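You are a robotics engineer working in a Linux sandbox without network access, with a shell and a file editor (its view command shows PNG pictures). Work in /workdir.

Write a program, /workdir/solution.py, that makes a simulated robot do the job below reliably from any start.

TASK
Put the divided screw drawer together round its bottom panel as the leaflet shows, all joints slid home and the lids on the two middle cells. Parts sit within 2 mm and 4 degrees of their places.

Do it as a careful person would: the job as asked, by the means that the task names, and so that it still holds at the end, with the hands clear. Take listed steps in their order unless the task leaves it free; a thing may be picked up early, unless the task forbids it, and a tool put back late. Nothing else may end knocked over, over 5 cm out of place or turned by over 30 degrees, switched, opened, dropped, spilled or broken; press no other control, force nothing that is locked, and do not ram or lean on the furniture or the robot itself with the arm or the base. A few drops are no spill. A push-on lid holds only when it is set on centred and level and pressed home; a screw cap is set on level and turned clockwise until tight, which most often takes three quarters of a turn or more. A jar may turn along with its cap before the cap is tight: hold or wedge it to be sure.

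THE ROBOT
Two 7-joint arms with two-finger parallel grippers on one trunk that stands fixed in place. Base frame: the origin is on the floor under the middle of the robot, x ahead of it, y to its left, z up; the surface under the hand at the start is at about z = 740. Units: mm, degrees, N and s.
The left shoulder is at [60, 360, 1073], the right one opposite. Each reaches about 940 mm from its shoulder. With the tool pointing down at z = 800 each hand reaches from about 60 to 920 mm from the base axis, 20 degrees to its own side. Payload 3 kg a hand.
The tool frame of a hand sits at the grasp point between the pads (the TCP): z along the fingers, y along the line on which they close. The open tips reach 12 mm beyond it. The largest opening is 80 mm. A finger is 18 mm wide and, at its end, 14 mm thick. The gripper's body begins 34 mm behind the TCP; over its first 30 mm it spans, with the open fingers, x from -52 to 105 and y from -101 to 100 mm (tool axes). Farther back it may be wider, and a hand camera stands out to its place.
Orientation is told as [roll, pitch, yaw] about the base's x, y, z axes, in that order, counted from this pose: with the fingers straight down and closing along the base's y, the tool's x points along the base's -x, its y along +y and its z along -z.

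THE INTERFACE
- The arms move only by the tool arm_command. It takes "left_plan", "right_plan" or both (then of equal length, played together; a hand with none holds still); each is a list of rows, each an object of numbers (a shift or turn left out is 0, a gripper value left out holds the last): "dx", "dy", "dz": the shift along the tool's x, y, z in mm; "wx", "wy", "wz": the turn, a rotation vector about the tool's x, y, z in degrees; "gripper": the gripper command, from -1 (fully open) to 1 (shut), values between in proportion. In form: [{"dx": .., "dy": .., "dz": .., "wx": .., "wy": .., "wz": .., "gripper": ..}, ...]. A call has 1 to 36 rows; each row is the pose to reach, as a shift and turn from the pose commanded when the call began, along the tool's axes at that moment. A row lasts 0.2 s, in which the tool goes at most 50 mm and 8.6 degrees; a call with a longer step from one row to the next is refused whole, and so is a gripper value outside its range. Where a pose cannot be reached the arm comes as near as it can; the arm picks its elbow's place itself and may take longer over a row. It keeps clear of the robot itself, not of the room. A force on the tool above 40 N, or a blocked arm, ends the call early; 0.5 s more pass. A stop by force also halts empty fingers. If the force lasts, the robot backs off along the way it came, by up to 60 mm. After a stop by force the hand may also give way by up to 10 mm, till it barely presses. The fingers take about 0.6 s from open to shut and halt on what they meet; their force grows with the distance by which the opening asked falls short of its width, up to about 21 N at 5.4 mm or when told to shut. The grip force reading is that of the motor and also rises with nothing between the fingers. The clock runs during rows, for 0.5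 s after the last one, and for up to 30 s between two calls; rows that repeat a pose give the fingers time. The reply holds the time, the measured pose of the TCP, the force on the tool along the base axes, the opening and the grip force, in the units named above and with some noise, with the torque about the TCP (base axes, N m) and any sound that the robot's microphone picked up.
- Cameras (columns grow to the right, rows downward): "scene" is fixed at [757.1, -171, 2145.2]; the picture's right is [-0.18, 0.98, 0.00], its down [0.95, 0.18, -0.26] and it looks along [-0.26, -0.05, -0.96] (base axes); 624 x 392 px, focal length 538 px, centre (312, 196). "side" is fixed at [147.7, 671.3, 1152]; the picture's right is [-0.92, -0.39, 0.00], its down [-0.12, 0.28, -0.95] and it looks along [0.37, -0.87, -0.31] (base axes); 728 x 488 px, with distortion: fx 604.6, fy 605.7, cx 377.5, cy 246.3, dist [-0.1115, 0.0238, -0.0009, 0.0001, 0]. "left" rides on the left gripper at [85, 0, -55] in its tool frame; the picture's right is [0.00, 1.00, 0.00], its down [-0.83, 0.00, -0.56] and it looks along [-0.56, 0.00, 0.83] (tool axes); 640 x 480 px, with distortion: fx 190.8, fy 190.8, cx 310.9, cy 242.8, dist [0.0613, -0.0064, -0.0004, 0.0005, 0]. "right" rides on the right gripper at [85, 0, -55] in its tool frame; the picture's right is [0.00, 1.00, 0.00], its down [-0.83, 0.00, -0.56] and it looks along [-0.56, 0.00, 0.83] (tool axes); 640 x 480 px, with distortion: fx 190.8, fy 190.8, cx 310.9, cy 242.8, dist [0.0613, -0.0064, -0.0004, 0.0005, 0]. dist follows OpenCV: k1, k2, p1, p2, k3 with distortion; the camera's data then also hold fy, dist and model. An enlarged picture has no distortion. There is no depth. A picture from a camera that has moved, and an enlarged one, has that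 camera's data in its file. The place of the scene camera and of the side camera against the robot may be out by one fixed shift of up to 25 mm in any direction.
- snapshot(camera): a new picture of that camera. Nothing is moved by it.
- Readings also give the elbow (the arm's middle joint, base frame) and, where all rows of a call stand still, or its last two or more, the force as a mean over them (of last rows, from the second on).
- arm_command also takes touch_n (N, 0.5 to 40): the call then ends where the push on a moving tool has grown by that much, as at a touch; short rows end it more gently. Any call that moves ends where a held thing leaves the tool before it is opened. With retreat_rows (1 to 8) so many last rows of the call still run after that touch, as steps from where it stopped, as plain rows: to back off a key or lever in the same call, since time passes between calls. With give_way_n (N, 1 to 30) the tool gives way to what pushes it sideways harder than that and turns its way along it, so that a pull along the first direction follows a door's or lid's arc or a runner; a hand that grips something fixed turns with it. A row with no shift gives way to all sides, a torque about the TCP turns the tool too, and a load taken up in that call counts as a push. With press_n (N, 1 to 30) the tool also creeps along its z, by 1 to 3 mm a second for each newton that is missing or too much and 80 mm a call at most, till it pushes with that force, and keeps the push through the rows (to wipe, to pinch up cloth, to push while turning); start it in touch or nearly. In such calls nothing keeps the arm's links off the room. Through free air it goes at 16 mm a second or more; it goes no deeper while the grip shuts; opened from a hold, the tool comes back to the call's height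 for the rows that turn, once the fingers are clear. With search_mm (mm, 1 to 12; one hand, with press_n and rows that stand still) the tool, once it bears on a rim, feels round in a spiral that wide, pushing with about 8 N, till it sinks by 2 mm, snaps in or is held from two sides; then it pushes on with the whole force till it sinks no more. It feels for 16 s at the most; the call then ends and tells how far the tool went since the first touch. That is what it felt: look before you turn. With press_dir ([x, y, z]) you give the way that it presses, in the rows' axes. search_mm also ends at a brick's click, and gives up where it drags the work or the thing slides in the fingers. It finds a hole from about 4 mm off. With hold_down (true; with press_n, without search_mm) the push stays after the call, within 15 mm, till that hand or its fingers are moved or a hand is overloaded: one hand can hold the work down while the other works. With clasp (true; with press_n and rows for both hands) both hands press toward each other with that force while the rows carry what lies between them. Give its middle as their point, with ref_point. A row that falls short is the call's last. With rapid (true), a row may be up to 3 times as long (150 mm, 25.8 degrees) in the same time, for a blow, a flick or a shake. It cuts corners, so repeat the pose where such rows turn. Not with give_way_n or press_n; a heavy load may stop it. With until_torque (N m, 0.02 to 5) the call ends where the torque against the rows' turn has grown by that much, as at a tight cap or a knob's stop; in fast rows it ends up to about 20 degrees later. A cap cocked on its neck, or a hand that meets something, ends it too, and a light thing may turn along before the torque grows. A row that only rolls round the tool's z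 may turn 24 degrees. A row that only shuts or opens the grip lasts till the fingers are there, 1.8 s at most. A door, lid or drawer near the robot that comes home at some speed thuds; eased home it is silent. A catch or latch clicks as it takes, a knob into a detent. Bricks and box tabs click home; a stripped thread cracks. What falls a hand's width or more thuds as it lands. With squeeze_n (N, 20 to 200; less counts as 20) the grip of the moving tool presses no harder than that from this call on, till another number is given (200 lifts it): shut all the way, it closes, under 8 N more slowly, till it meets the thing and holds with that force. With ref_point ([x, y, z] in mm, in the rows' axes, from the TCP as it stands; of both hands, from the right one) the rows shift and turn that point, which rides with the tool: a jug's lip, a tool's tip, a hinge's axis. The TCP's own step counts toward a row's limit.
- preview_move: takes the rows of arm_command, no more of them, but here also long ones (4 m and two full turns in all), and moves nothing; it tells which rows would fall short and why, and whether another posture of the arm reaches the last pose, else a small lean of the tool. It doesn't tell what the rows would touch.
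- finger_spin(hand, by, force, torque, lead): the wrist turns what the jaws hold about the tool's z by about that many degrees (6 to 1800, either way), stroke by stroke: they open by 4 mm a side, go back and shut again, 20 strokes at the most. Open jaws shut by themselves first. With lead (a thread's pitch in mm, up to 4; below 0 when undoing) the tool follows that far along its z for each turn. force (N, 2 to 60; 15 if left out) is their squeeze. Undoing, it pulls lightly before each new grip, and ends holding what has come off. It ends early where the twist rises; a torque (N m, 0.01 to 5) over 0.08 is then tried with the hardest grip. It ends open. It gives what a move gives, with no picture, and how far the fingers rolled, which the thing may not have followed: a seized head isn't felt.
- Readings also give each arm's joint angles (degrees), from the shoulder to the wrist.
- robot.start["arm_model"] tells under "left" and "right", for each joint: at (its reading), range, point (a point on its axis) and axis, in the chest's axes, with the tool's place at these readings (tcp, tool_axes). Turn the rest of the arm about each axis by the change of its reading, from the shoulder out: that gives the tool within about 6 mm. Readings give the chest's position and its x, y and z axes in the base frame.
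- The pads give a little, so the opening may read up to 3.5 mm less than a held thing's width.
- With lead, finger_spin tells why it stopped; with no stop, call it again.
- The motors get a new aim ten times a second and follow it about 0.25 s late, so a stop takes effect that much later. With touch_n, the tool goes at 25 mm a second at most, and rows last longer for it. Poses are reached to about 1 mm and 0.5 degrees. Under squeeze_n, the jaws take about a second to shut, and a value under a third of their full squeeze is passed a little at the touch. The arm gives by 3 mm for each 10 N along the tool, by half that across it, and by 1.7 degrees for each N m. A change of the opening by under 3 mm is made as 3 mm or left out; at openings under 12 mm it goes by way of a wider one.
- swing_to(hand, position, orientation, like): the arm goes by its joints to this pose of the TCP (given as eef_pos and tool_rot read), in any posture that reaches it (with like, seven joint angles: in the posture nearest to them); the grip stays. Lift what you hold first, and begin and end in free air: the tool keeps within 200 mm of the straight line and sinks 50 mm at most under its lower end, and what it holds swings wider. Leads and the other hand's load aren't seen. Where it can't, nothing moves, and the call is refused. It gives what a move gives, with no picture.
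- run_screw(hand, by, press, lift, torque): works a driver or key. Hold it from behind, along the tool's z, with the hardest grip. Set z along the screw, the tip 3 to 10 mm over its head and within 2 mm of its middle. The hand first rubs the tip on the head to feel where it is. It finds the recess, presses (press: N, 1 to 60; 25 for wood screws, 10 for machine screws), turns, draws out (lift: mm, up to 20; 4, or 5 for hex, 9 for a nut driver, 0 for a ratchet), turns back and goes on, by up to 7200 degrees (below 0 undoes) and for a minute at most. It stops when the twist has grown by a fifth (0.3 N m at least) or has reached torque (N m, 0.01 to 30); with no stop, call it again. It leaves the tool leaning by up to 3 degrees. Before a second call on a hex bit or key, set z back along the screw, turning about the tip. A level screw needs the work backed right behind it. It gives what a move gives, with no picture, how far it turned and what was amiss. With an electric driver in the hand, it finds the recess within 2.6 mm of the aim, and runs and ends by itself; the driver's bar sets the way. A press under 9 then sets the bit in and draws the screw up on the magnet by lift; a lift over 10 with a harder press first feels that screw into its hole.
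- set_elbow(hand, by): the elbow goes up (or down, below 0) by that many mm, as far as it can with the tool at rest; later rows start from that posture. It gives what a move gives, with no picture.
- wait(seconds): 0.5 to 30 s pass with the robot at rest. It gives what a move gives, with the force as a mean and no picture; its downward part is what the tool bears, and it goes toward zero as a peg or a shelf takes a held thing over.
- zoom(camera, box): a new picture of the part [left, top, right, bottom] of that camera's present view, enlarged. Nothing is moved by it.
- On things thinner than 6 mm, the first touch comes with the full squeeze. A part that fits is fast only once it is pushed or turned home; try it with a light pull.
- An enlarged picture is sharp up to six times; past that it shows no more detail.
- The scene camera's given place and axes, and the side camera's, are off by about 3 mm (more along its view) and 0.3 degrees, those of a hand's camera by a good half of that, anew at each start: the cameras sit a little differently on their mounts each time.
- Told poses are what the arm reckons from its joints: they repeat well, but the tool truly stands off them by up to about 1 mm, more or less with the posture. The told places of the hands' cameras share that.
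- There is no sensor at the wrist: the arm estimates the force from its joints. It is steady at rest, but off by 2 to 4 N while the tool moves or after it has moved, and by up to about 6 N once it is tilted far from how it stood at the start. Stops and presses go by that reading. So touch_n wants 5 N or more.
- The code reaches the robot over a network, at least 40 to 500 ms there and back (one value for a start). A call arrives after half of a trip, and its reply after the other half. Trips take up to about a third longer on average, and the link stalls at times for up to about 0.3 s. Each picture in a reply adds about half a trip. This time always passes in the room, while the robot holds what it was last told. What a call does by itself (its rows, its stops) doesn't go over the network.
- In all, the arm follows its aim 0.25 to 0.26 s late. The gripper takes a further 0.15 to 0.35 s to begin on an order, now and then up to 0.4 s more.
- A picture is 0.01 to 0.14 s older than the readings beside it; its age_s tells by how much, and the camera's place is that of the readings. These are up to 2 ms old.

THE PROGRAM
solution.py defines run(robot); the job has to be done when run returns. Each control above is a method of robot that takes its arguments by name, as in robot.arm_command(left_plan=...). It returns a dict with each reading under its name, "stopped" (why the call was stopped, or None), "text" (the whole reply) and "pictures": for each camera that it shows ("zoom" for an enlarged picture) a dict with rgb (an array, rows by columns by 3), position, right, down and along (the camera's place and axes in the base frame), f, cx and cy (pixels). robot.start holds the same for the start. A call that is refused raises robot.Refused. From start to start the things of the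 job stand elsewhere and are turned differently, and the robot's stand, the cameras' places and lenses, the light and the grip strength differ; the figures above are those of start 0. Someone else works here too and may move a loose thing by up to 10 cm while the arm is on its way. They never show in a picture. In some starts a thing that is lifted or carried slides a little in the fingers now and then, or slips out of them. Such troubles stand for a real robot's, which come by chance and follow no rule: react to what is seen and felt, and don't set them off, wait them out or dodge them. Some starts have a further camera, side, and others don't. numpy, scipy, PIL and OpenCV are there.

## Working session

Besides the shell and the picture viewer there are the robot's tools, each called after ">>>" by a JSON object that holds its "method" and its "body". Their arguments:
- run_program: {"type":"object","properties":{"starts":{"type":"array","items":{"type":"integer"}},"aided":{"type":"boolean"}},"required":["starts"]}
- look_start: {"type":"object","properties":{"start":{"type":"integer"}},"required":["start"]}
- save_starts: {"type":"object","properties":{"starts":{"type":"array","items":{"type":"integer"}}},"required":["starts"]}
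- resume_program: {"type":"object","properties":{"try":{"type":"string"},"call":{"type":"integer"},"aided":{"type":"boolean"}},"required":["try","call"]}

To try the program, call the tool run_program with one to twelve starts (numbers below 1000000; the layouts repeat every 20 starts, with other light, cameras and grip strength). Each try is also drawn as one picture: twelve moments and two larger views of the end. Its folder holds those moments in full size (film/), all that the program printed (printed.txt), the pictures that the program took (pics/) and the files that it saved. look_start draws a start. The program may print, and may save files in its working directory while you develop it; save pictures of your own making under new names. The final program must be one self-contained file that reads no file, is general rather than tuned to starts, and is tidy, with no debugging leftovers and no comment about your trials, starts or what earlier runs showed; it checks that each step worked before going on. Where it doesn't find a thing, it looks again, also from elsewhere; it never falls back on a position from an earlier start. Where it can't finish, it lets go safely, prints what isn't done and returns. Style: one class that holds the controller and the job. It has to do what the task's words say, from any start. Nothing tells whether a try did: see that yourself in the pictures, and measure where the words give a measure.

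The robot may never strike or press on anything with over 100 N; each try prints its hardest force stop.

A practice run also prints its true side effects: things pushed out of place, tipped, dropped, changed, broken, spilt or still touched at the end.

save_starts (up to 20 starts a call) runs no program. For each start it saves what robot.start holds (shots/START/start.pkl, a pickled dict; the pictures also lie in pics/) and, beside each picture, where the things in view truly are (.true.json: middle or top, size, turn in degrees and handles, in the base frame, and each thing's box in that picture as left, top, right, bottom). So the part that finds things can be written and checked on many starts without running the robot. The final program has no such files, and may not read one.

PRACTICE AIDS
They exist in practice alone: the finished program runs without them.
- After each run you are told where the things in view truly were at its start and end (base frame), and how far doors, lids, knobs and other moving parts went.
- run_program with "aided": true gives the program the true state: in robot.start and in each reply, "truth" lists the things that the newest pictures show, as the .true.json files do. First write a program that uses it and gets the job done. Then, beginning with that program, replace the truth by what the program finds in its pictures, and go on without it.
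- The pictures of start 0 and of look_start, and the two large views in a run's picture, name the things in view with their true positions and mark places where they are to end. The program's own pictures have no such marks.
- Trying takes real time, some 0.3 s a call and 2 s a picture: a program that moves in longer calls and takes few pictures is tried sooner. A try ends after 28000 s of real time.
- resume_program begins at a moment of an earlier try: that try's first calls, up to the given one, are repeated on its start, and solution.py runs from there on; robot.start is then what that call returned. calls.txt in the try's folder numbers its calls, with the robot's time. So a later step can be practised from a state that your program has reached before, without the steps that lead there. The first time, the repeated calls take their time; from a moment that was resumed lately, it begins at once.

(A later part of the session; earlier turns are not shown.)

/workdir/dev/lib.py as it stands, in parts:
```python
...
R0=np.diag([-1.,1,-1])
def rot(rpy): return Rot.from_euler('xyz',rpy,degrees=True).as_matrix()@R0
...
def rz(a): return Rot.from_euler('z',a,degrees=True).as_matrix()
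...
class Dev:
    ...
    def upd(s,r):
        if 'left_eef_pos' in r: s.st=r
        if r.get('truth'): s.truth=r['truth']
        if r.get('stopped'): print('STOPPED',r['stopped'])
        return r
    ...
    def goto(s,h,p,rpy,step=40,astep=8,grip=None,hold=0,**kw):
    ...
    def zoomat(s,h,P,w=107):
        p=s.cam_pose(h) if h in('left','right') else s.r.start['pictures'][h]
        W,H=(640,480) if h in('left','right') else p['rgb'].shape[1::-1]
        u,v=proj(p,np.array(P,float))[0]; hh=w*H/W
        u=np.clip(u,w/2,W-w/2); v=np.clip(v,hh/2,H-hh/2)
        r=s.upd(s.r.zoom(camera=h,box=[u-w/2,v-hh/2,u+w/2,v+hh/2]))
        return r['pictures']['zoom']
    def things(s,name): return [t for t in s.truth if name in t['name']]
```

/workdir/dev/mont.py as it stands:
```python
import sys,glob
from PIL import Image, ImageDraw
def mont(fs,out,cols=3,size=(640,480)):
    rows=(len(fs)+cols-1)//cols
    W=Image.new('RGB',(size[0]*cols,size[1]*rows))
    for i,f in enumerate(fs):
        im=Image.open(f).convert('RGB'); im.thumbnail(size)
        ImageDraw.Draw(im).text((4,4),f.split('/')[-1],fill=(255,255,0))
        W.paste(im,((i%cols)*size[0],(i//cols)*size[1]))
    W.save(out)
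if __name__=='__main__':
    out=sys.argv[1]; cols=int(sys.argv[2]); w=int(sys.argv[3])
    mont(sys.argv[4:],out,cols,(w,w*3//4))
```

View /workdir/pics/a.png

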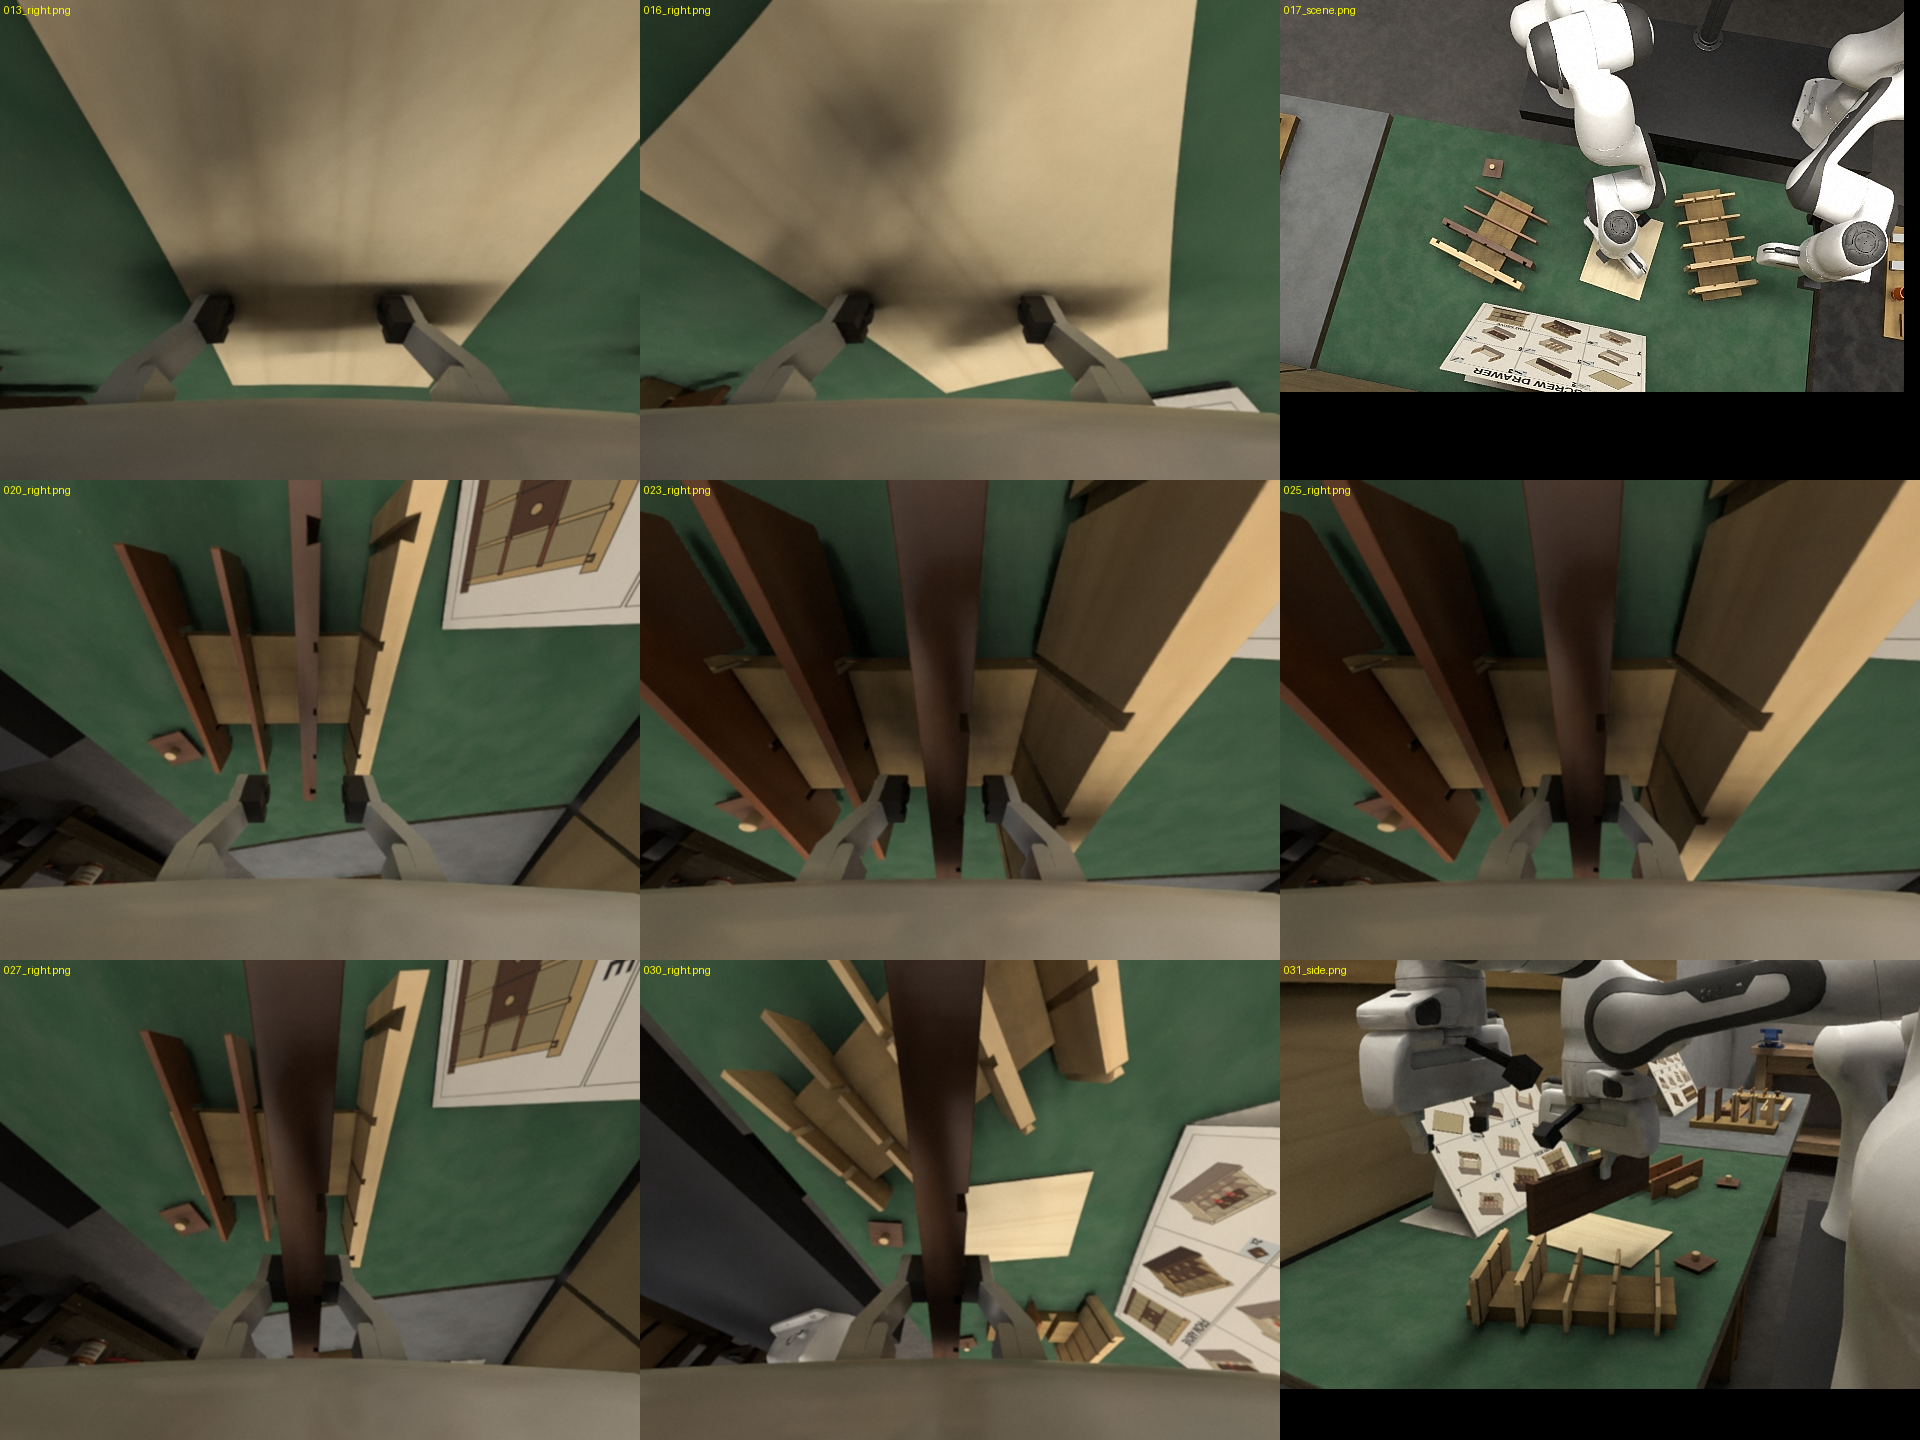

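View /workdir/pics/b.png

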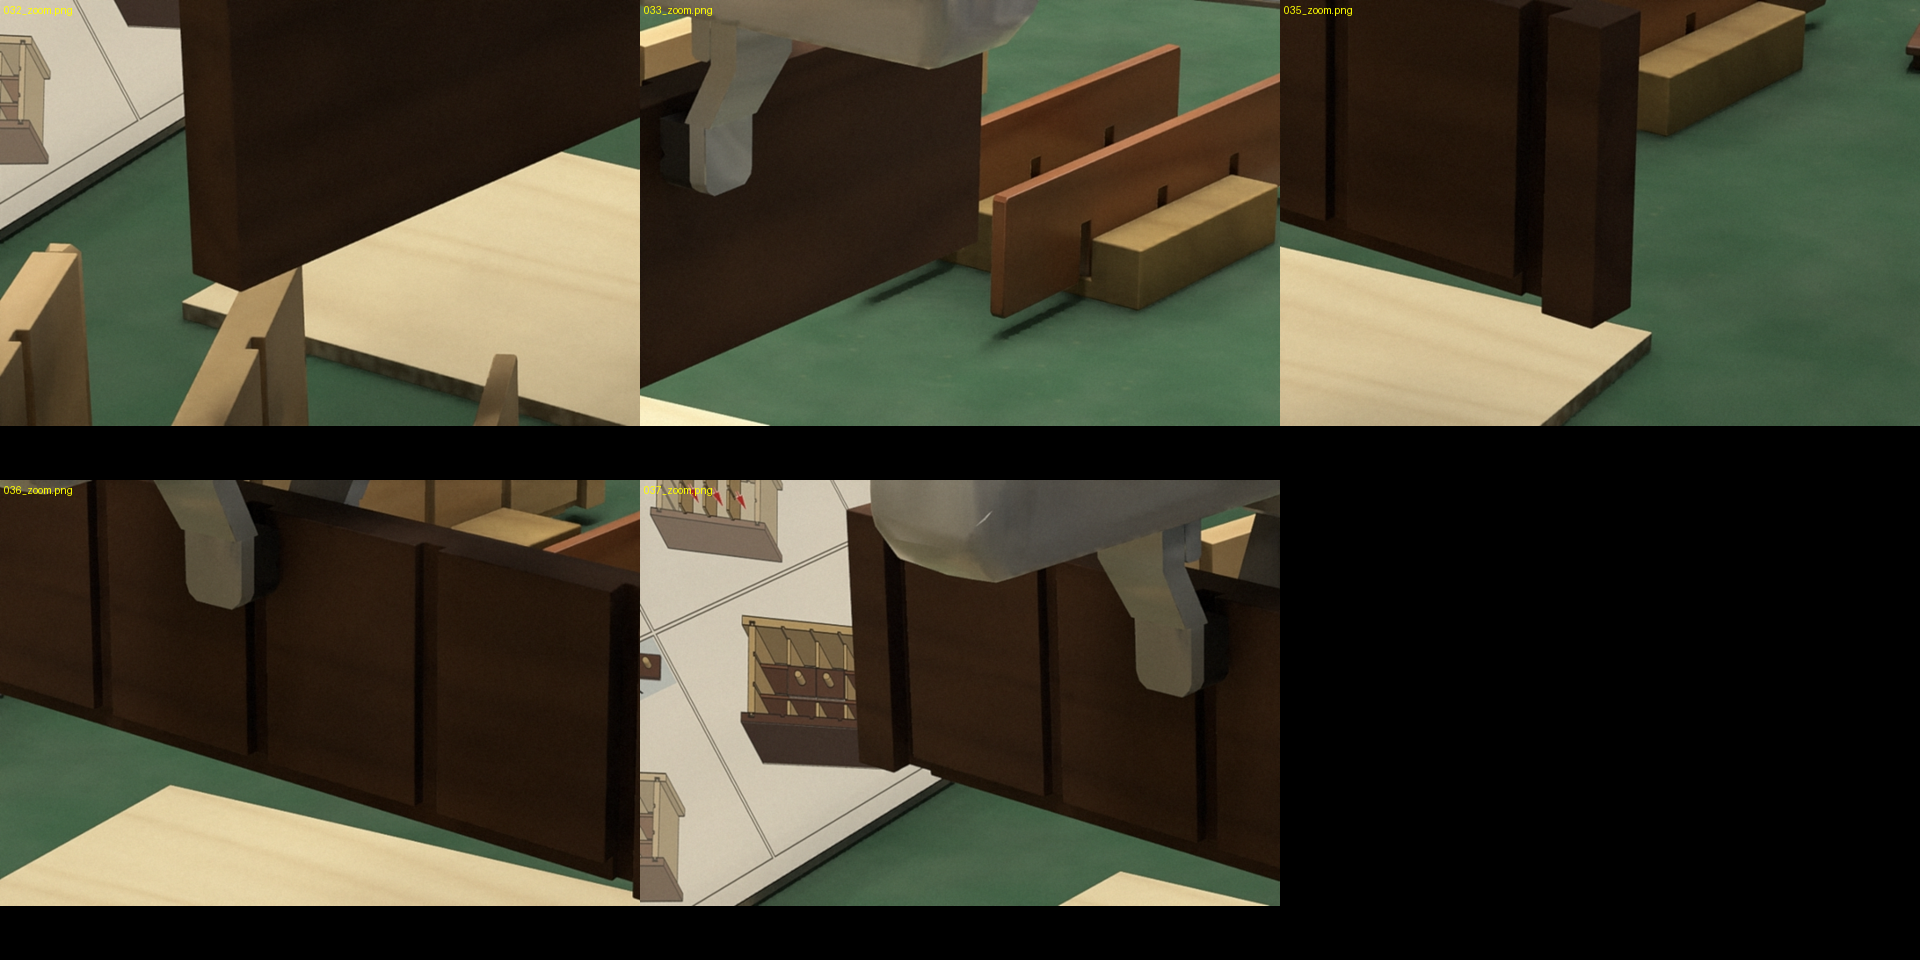

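```bash
cd /workdir; cat >> dev/lib.py <<'EOF'
def show(r,h): print(r['clock'],r[h+'_eef_pos'],r[h+'_tool_rot'],'F',r[h+'_contact_force'],'T',r[h+'_ft_torque'],r[h+'_finger_gap'],r[h+'_grasp_force'],(r['stopped'] or '')[:90],'|',r['text'].split('clock')[0][:200], [ (k,v) for k,v in r.items() if 'sound' in k or 'hear' in k])
EOF
cat > solution.py <<'EOF'
import sys,time; sys.path.insert(0,'/workdir/dev')
from lib import *
def run(robot):
    d=Dev(robot); T=list(d.truth); h='left'
    def frame(name,i=0):
        t=[t for t in T if name in t['name']][i]
        return np.array(t['centre']),rz(t['yaw']),t
    d.goto('right',[450,-450,1000],[0,0,0])
    for name,i,hz,L in (('drawer side',1,36,80),('short divider',0,23,78),('lid',0,12,0)):
        c,R,t=frame(name,i); yaw=-71 if name!='lid' else -21
        g=c+[0,0,hz-(10 if name!='lid' else 0)]
        if name=='short divider': g[2]+=4
        show(d.goto(h,g+[0,0,100],[0,0,yaw],grip=0,hold=1),h)
        show(d.goto(h,g,[0,0,yaw],grip=0,hold=1,step=20),h)
        show(d.goto(h,g,[0,0,yaw],grip=1,hold=2),h)
        show(d.goto(h,g+[0,0,120],[0,0,yaw],step=20,hold=1),h)
        P=np.array([420,120,1130.]); off=np.array([L,0,c[2]-hz-g[2]+3])
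        for rpy in ([0,0,-64],[0,0,-109],[0,0,-154],[0,0,-19],[0,0,26],[60,0,26]):
            show(d.goto(h,P,rpy,hold=1),h)
            Rm=rot(d.st[h+'_tool_rot'])@R0
            for sx in ((-1,1) if rpy[2] in(-154,26) and L else (-1,)): d.zoomat('side',P+Rm@(off*[sx,1,1]),122)
        show(d.goto(h,g+[0,0,120],[0,0,yaw],hold=1),h)
        show(d.goto(h,g,[0,0,yaw],step=10,hold=1),h)
        show(d.goto(h,g,[0,0,yaw],grip=0,hold=2),h)
        show(d.goto(h,g+[0,0,120],[0,0,yaw],hold=1),h)
    d.goto(h,[450,450,1000],[0,0,0])
    h='right'
    def sync(): d.pose[h]=(np.array(d.st[h+'_eef_pos']),rot(d.st[h+'_tool_rot']))
    def pan():
        d.upd(robot.snapshot(camera='right')); t=d.things('panel')[0]; print('PANEL',t['centre'],t['yaw'],t['tilt']); return np.array(t['centre'])
    c,R,t=frame('panel')
    for grip,tilt,F in ((-1,0,4),(-1,0,15),(-1,0,25),(1,0,8),(1,0,20),(-1,20,8),(1,20,8),(1,-20,15)):
        print('=====',grip,tilt,F)
        rpy=[0,tilt,-8]
        d.goto(h,[c[0],c[1],800],rpy,grip=grip,hold=3)
        d.goto(h,[c[0],c[1],770],rpy,hold=1)
        show(d.goto(h,[c[0],c[1],750],rpy,step=3,touch_n=6),h)
        show(d.goto(h,d.pose[h][0],rpy,hold=5,press_n=F,press_dir=list(map(float,rot(rpy).T@[0,0,-1]))),h); sync()
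        sg=-1 if c[1]>-150 else 1
        show(d.goto(h,d.pose[h][0]+[0,30*sg,0],rpy,step=3,press_n=F,press_dir=list(map(float,rot(rpy).T@[0,0,-1]))),h); sync()
        d.goto(h,d.pose[h][0]+[0,0,80],rpy)
        c=pan()
EOF
```

```text
(no output)
```

>>> {"method": "run_program", "body": {"starts": [0], "aided": true}}

```text
start 0: the program ran to its end; ended at 186 s after 124 calls; force stops 3, the hardest at 40 N; side effects: none; picture: runs/006_start0/film.png
truly, at the start (base frame, mm): drawer bottom panel middle [503.0, -127.0, 743.0], turned 172.0 degrees; walnut drawer front middle [558.0, -474.0, 784.0], turned -106.0 degrees; drawer back middle [614.0, -490.0, 784.0], turned 74.0 degrees; dovetailed drawer side middle [499.0, 104.0, 784.0], turned 109.0 degrees; long divider middle [447.0, -443.0, 771.0], turned -106.0 degrees; walnut cell lid middle [317.0, -98.0, 752.0], turned 159.0 degrees; dovetailed drawer side middle [554.0, 123.0, 784.0], turned 109.0 degrees; long divider middle [502.0, -459.0, 771.0], turned -106.0 degrees; walnut cell lid middle [347.0, -522.0, 752.0], turned 3.0 degrees; short divider middle [334.0, 48.0, 771.0], turned -71.0 degrees; short divider middle [389.0, 67.0, 771.0], turned -71.0 degrees; short divider middle [444.0, 86.0, 771.0], turned -71.0 degrees; screw drawer leaflet middle [800.0, -253.0, 873.0], turned -91.0 degrees; five-slot stand middle [444.0, 86.0, 752.0], turned -71.0 degrees; four-slot stand middle [530.0, -466.0, 752.0], turned -106.0 degrees
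truly, at the end (base frame, mm): drawer bottom panel middle [508.0, -160.0, 743.0], turned 172.0 degrees; walnut drawer front middle [558.0, -474.0, 784.0], turned -106.0 degrees; drawer back middle [614.0, -490.0, 784.0], turned 74.0 degrees; dovetailed drawer side middle [499.0, 104.0, 784.0], turned 109.0 degrees; long divider middle [447.0, -443.0, 771.0], turned -106.0 degrees; walnut cell lid middle [317.0, -98.0, 752.0], turned 159.0 degrees; dovetailed drawer side middle [553.0, 124.0, 784.0], turned 109.0 degrees; long divider middle [502.0, -459.0, 771.0], turned -106.0 degrees; walnut cell lid middle [347.0, -522.0, 752.0], turned 3.0 degrees; short divider middle [335.0, 48.0, 771.0], turned -71.0 degrees; short divider middle [389.0, 67.0, 771.0], turned -71.0 degrees; short divider middle [444.0, 86.0, 771.0], turned -71.0 degrees; five-slot stand middle [444.0, 86.0, 752.0], turned -71.0 degrees; hold-down arm middle [414.0, 598.0, 768.0], turned -90.0 degrees; hold-down arm middle [342.0, 598.0, 768.0], turned -90.0 degrees; clamp board middle [450.0, 605.0, 747.0], turned -90.0 degrees
PED stopped in row 6 (right hand): the force on the tool changed by as much as was asked; the commanded pose now lies on the row's line, as far along as the tool got
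150.0 [505.5, -153.5, 758.3] [0.1, -0.1, -8.2] F [-0.9, 0.2, 1.2] T [-0.11, -0.17, -0.06] 0.0 16.9 stopped in row 6 (right hand): the force on the tool changed by as much as was asked; the  |  []
151.8 [505.5, -153.3, 758.3] [0.0, -0.1, -7.8] F [-6.7, -2.9, 21.2] T [-0.19, 0.08, -0.15] 0.0 16.7  |  []
154.7 [506.4, -123.0, 758.2] [0.0, 0.1, -7.9] F [-0.5, -4.4, 18.3] T [-0.05, -0.04, 0.02] 0.0 16.3  |  []
PANEL [507.0, -121.0, 743.0] 173.0 0
===== -1 20 8
STOPPED stopped in row 3 (right hand): the force on the tool changed by as much as was asked; the commanded pose now lies on the row's line, as far along as the tool got
160.0 [505.2, -121.4, 760.6] [0.0, 19.9, -8.3] F [-1.5, -1.0, 2.5] T [0.0, -0.25, -0.13] 80.2 0.0 stopped in row 3 (right hand): the force on the tool changed by as much as was asked; the  |  []
161.8 [505.5, -121.3, 760.5] [0.0, 19.9, -7.8] F [-3.3, -1.6, 9.8] T [-0.09, -0.23, -0.16] 80.2 0.1  |  []
164.6 [505.8, -150.5, 760.5] [0.0, 20.1, -8.0] F [-3.4, 4.6, 10.8] T [-0.09, -0.16, -0.08] 79.8 0.0  |  []
PANEL [507.0, -124.0, 743.0] 173.0 0
===== 1 20 8
STOPPED stopped in row 5 (right hand): the force on the tool changed by as much as was asked; the commanded pose now lies on the row's line, as far along as the tool got
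170.1 [507.4, -124.2, 760.5] [-0.1, 20.0, -8.0] F [0.6, -1.4, 2.9] T [0.07, -0.08, -0.14] 0.0 16.8 stopped in row 5 (right hand): the force on the tool changed by as much as was asked; the  |  []
171.8 [507.4, -124.2, 760.4] [-0.1, 19.9, -8.0] F [-1.1, -2.0, 7.9] T [0.07, -0.08, -0.13] 0.0 16.7  |  []
174.5 [507.2, -153.6, 760.3] [0.1, 19.9, -7.9] F [-1.0, 2.3, 11.5] T [0.1, -0.28, -0.3] 0.0 16.5  |  []
PANEL [508.0, -131.0, 743.0] 172.0 0
===== 1 -20 15
STOPPED stopped in row 5 (right hand): the force on the tool changed by as much as was asked; the commanded pose now lies on the row's line, as far along as the tool got
180.6 [507.5, -132.1, 760.6] [-0.1, -19.7, -8.1] F [0.6, 0.7, 3.7] T [-0.16, 0.2, -0.17] 0.0 16.7 stopped in row 5 (right hand): the force on the tool changed by as much as was asked; the  |  []
182.4 [507.4, -132.0, 760.5] [0.2, -20.2, -8.2] F [-0.6, 0.0, 13.1] T [-0.3, 0.19, -0.17] 0.0 16.5  |  []
185.1 [508.4, -156.3, 760.7] [0.6, -20.2, -8.0] F [0.5, 11.5, 14.2] T [-0.29, -0.08, -0.24] 0.0 16.3  |  []
PANEL [508.0, -160.0, 743.0] 172.0 0
```

```bash
cd /workdir; cat runs/006_start0/printed.txt | grep -v STOPPED| cut -c1-250; fs=($(ls runs/006_start0/pics/*zoom.png)); echo ${#fs[@]}; python3 dev/mont.py pics/a.png 3 640 ${fs[@]:0:9};  python3 dev/mont.py pics/b.png 4 500 ${fs[@]:9:16}
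```

```text
4.5 [553.8, 122.3, 909.8] [-0.1, 0.2, -71.0] F [1.6, -0.2, 1.2] T [0.03, 0.13, -0.06] 39.9 0.1  |  []
6.3 [554.2, 122.5, 810.0] [-0.1, 0.2, -70.9] F [-0.9, 1.2, 0.4] T [-0.08, -0.1, 0.07] 39.9 0.0  |  []
8.1 [554.2, 122.4, 810.1] [-0.1, 0.2, -70.9] F [-0.8, 0.9, 0.5] T [-0.07, -0.08, 0.05] 11.8 21.0  |  []
10.1 [554.0, 123.2, 930.3] [-0.1, 0.2, -70.9] F [0.0, -1.2, 0.0] T [0.22, -0.05, 0.04] 11.8 21.2  |  []
12.3 [419.8, 120.0, 1129.8] [0.2, 0.1, -63.9] F [-0.5, -1.2, -0.2] T [0.18, -0.13, 0.04] 11.8 21.2  |  []
14.5 [419.9, 119.6, 1129.4] [0.2, 0.1, -108.7] F [-0.7, -1.4, 0.4] T [0.19, -0.16, 0.05] 11.8 21.2  |  []
16.7 [420.2, 119.8, 1129.9] [-0.1, -0.2, -153.7] F [-0.3, -0.5, -0.6] T [0.07, -0.07, 0.08] 11.8 21.2  |  []
21.3 [419.9, 120.2, 1130.3] [-0.1, -0.1, -19.3] F [-0.9, -1.8, -1.3] T [0.3, -0.17, 0.1] 11.8 21.2  |  []
23.4 [420.1, 119.9, 1129.7] [0.0, -0.2, 25.9] F [-0.8, 0.7, -0.8] T [-0.06, 0.0, -0.04] 11.8 21.4  |  []
26.2 [420.1, 119.1, 1129.5] [60.2, -0.3, 26.0] F [-0.1, -1.1, -0.5] T [0.12, -0.01, -0.13] 11.8 20.6  |  []
30.2 [553.5, 123.4, 930.6] [-0.1, 0.1, -71.0] F [0.4, -0.1, -1.2] T [0.02, -0.04, 0.03] 11.8 21.1  |  []
33.4 [553.8, 122.4, 810.2] [-0.1, 0.1, -71.0] F [-1.1, -0.7, 1.9] T [0.14, -0.22, 0.07] 11.8 21.1  |  []
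35.0 [553.7, 123.6, 810.1] [-0.2, 0.1, -71.0] F [-0.2, -0.5, 0.5] T [0.07, -0.17, 0.09] 39.9 0.1  |  []
36.4 [553.7, 123.0, 929.9] [0.0, 0.0, -70.9] F [-1.2, -1.3, 0.5] T [0.2, -0.2, 0.01] 39.9 0.0  |  []
38.4 [334.1, 47.9, 888.3] [0.0, 0.1, -70.9] F [0.7, -0.5, -0.9] T [0.09, 0.0, 0.01] 39.9 0.1  |  []
40.2 [333.8, 48.2, 787.6] [-0.1, 0.1, -71.0] F [-0.3, -0.4, 0.8] T [0.18, -0.06, -0.03] 39.9 0.1  |  []
41.9 [333.8, 48.2, 787.6] [-0.1, 0.1, -71.0] F [-0.2, -0.4, 0.9] T [0.2, -0.06, -0.04] 5.3 21.0  |  []
43.9 [334.1, 48.0, 907.9] [-0.1, 0.1, -70.9] F [0.2, -1.4, 0.0] T [0.23, -0.11, 0.09] 5.3 21.1  |  []
46.1 [419.9, 119.9, 1130.1] [0.1, -0.1, -64.0] F [-0.3, -0.8, 0.3] T [0.2, -0.08, 0.02] 5.3 21.1  |  []
48.2 [420.0, 120.3, 1129.8] [0.1, 0.0, -108.6] F [0.1, -0.3, -1.0] T [0.01, -0.07, 0.08] 5.3 20.4  |  []
50.5 [420.1, 119.9, 1129.6] [0.1, 0.0, -153.7] F [-1.5, -0.3, 0.5] T [0.04, -0.2, 0.03] 5.3 21.0  |  []
55.0 [420.6, 120.0, 1130.0] [0.0, -0.1, -19.1] F [0.1, -1.7, -1.1] T [0.22, -0.01, 0.07] 5.3 20.9  |  []
57.2 [419.8, 119.3, 1129.8] [0.1, -0.2, 25.7] F [-0.6, -1.1, -0.4] T [0.19, -0.13, 0.02] 5.3 20.9  |  []
60.0 [420.6, 119.5, 1129.8] [59.9, 0.2, 26.3] F [-0.2, -1.1, -1.0] T [0.22, -0.05, -0.12] 5.3 21.2  |  []
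63.9 [333.3, 47.9, 907.4] [0.2, 0.1, -71.0] F [-0.4, -0.5, 0.8] T [0.14, -0.13, 0.02] 5.3 20.6  |  []
67.1 [334.3, 47.7, 788.2] [0.2, 0.1, -70.9] F [-0.5, -0.5, -0.5] T [0.08, -0.08, 0.0] 5.3 20.8  |  []
68.7 [334.4, 47.7, 788.2] [0.2, 0.1, -70.9] F [-0.5, -0.5, -0.2] T [0.11, -0.09, -0.02] 39.5 0.0  |  []
70.2 [333.9, 48.0, 908.1] [0.1, 0.1, -70.9] F [-0.3, -2.1, 0.3] T [0.24, -0.09, 0.05] 39.5 0.1  |  []
72.4 [317.5, -98.2, 863.5] [0.0, 0.0, -21.0] F [0.3, -0.2, 0.3] T [0.12, -0.03, 0.08] 39.5 0.1  |  []
74.2 [317.0, -97.7, 763.5] [0.0, 0.0, -21.1] F [-0.5, 0.3, 0.0] T [-0.07, -0.06, 0.04] 39.5 0.1  |  []
76.0 [316.9, -97.9, 763.7] [0.0, -0.1, -21.1] F [-0.4, 0.4, 0.5] T [-0.13, -0.06, 0.05] 12.9 20.6  |  []
78.0 [316.8, -97.9, 883.6] [0.0, 0.0, -21.1] F [-0.1, 0.7, -0.4] T [0.0, 0.01, 0.05] 12.9 21.1  |  []
80.7 [420.2, 120.1, 1129.7] [-0.1, 0.1, -63.8] F [-0.2, -1.2, 0.9] T [0.14, -0.07, -0.01] 12.9 20.9  |  []
82.8 [420.5, 119.8, 1129.6] [-0.1, 0.1, -108.8] F [0.3, -0.8, 0.2] T [0.16, -0.08, 0.02] 12.9 20.9  |  []
85.0 [419.9, 119.6, 1130.5] [-0.1, 0.1, -153.7] F [-0.8, -0.8, -0.9] T [0.06, 0.04, 0.13] 12.9 21.4  |  []
89.5 [420.0, 119.9, 1129.7] [-0.2, 0.0, -19.0] F [-0.4, -0.9, 0.6] T [0.22, -0.13, -0.04] 12.9 21.1  |  []
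91.7 [420.1, 119.5, 1129.6] [0.1, 0.0, 25.9] F [-0.7, -0.3, 1.4] T [0.14, -0.15, 0.07] 12.9 21.1  |  []
94.3 [420.0, 120.2, 1129.8] [60.0, 0.1, 25.9] F [-0.7, -1.2, -0.1] T [0.16, -0.04, -0.1] 12.9 20.9  |  []
97.2 [317.4, -98.3, 884.3] [-0.1, 0.2, -21.0] F [-0.2, -0.6, 0.0] T [0.16, -0.07, 0.03] 12.9 20.8  |  []
100.5 [317.3, -97.9, 763.9] [-0.1, 0.2, -21.0] F [-0.7, -1.5, 1.9] T [0.22, -0.21, 0.01] 12.9 20.9  |  []
102.1 [317.3, -97.9, 763.9] [-0.1, 0.2, -21.0] F [-0.9, -1.4, 1.2] T [0.23, -0.22, 0.01] 39.9 0.1  |  []
103.5 [317.3, -97.9, 883.8] [-0.1, 0.1, -21.0] F [-1.0, -0.8, 0.8] T [0.12, -0.25, 0.01] 39.9 0.0  |  []
===== -1 0 4
113.2 [502.7, -127.5, 758.3] [0.0, -0.2, -8.0] F [-0.7, -1.1, 1.7] T [0.01, -0.02, 0.02] 79.8 0.1 stopped in row 6 (right hand): the force on the tool changed by as much as was asked; the  |  []
115.0 [502.9, -127.5, 758.3] [0.0, 0.2, -7.9] F [-2.2, -2.0, 3.5] T [0.14, -0.21, 0.03] 79.8 0.1  |  []
116.5 [503.5, -134.3, 758.1] [0.0, 0.2, -7.9] F [-0.7, -0.9, 3.0] T [0.02, -0.17, -0.05] 80.2 0.1 stopped in row 5 (right hand): the force on the tool passed its limit at 40 N (the reading |  []
PANEL [503.0, -128.0, 743.0] 172.0 0
===== -1 0 15
122.0 [503.2, -128.6, 758.1] [0.0, -0.1, -7.9] F [0.1, 0.6, 1.4] T [-0.21, 0.12, 0.03] 80.2 0.1 stopped in row 7 (right hand): the force on the tool changed by as much as was asked; the  |  []
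123.8 [503.3, -128.5, 758.1] [0.0, -0.1, -8.0] F [-3.6, -1.6, 13.3] T [-0.23, 0.21, 0.0] 80.2 0.0  |  []
125.4 [503.0, -136.1, 758.2] [0.0, 0.0, -8.0] F [-1.7, -0.6, 1.4] T [0.2, -0.05, -0.05] 80.2 0.0 stopped in row 6 (right hand): the force on the tool passed its limit at 40 N (the reading |  []
PANEL [503.0, -130.0, 743.0] 172.0 0
===== -1 0 25
130.9 [503.1, -130.5, 758.2] [0.0, -0.1, -8.0] F [-0.5, -1.4, 1.9] T [-0.02, 0.05, -0.02] 80.2 0.1 stopped in row 6 (right hand): the force on the tool changed by as much as was asked; the  |  []
132.7 [503.2, -130.4, 758.2] [0.0, -0.1, -7.9] F [-8.3, -6.0, 26.6] T [-0.08, 0.23, -0.03] 80.2 0.0  |  []
134.7 [503.4, -141.5, 758.2] [0.0, 0.0, -8.0] F [2.1, 0.8, -1.9] T [-0.25, 0.23, 0.05] 80.2 0.0 stopped in row 7 (right hand): the force on the tool passed its limit at 40 N (the reading |  []
PANEL [504.0, -130.0, 743.0] 172.0 0
===== 1 0 8
140.3 [504.1, -129.9, 758.2] [-0.1, 0.1, -7.9] F [0.6, 0.3, 2.5] T [-0.18, 0.11, 0.06] 0.0 16.4 stopped in row 6 (right hand): the force on the tool changed by as much as was asked; the  |  []
142.1 [504.3, -129.9, 758.2] [-0.1, 0.1, -7.9] F [-2.9, -1.1, 7.6] T [-0.18, 0.11, 0.03] 0.0 16.5  |  []
144.7 [505.5, -157.6, 758.2] [0.2, -0.2, -8.2] F [-1.0, 3.7, 7.1] T [-0.07, 0.12, -0.19] 0.0 16.5  |  []
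PANEL [506.0, -151.0, 743.0] 172.0 0
===== 1 0 20
150.0 [505.5, -153.5, 758.3] [0.1, -0.1, -8.2] F [-0.9, 0.2, 1.2] T [-0.11, -0.17, -0.06] 0.0 16.9 stopped in row 6 (right hand): the force on the tool changed by as much as was asked; the  |  []
151.8 [505.5, -153.3, 758.3] [0.0, -0.1, -7.8] F [-6.7, -2.9, 21.2] T [-0.19, 0.08, -0.15] 0.0 16.7  |  []
154.7 [506.4, -123.0, 758.2] [0.0, 0.1, -7.9] F [-0.5, -4.4, 18.3] T [-0.05, -0.04, 0.02] 0.0 16.3  |  []
PANEL [507.0, -121.0, 743.0] 173.0 0
===== -1 20 8
160.0 [505.2, -121.4, 760.6] [0.0, 19.9, -8.3] F [-1.5, -1.0, 2.5] T [0.0, -0.25, -0.13] 80.2 0.0 stopped in row 3 (right hand): the force on the tool changed by as much as was asked; the  |  []
161.8 [505.5, -121.3, 760.5] [0.0, 19.9, -7.8] F [-3.3, -1.6, 9.8] T [-0.09, -0.23, -0.16] 80.2 0.1  |  []
164.6 [505.8, -150.5, 760.5] [0.0, 20.1, -8.0] F [-3.4, 4.6, 10.8] T [-0.09, -0.16, -0.08] 79.8 0.0  |  []
PANEL [507.0, -124.0, 743.0] 173.0 0
===== 1 20 8
170.1 [507.4, -124.2, 760.5] [-0.1, 20.0, -8.0] F [0.6, -1.4, 2.9] T [0.07, -0.08, -0.14] 0.0 16.8 stopped in row 5 (right hand): the force on the tool changed by as much as was asked; the  |  []
171.8 [507.4, -124.2, 760.4] [-0.1, 19.9, -8.0] F [-1.1, -2.0, 7.9] T [0.07, -0.08, -0.13] 0.0 16.7  |  []
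174.5 [507.2, -153.6, 760.3] [0.1, 19.9, -7.9] F [-1.0, 2.3, 11.5] T [0.1, -0.28, -0.3] 0.0 16.5  |  []
PANEL [508.0, -131.0, 743.0] 172.0 0
===== 1 -20 15
180.6 [507.5, -132.1, 760.6] [-0.1, -19.7, -8.1] F [0.6, 0.7, 3.7] T [-0.16, 0.2, -0.17] 0.0 16.7 stopped in row 5 (right hand): the force on the tool changed by as much as was asked; the  |  []
182.4 [507.4, -132.0, 760.5] [0.2, -20.2, -8.2] F [-0.6, 0.0, 13.1] T [-0.3, 0.19, -0.17] 0.0 16.5  |  []
185.1 [508.4, -156.3, 760.7] [0.6, -20.2, -8.0] F [0.5, 11.5, 14.2] T [-0.29, -0.08, -0.24] 0.0 16.3  |  []
PANEL [508.0, -160.0, 743.0] 172.0 0
24
```

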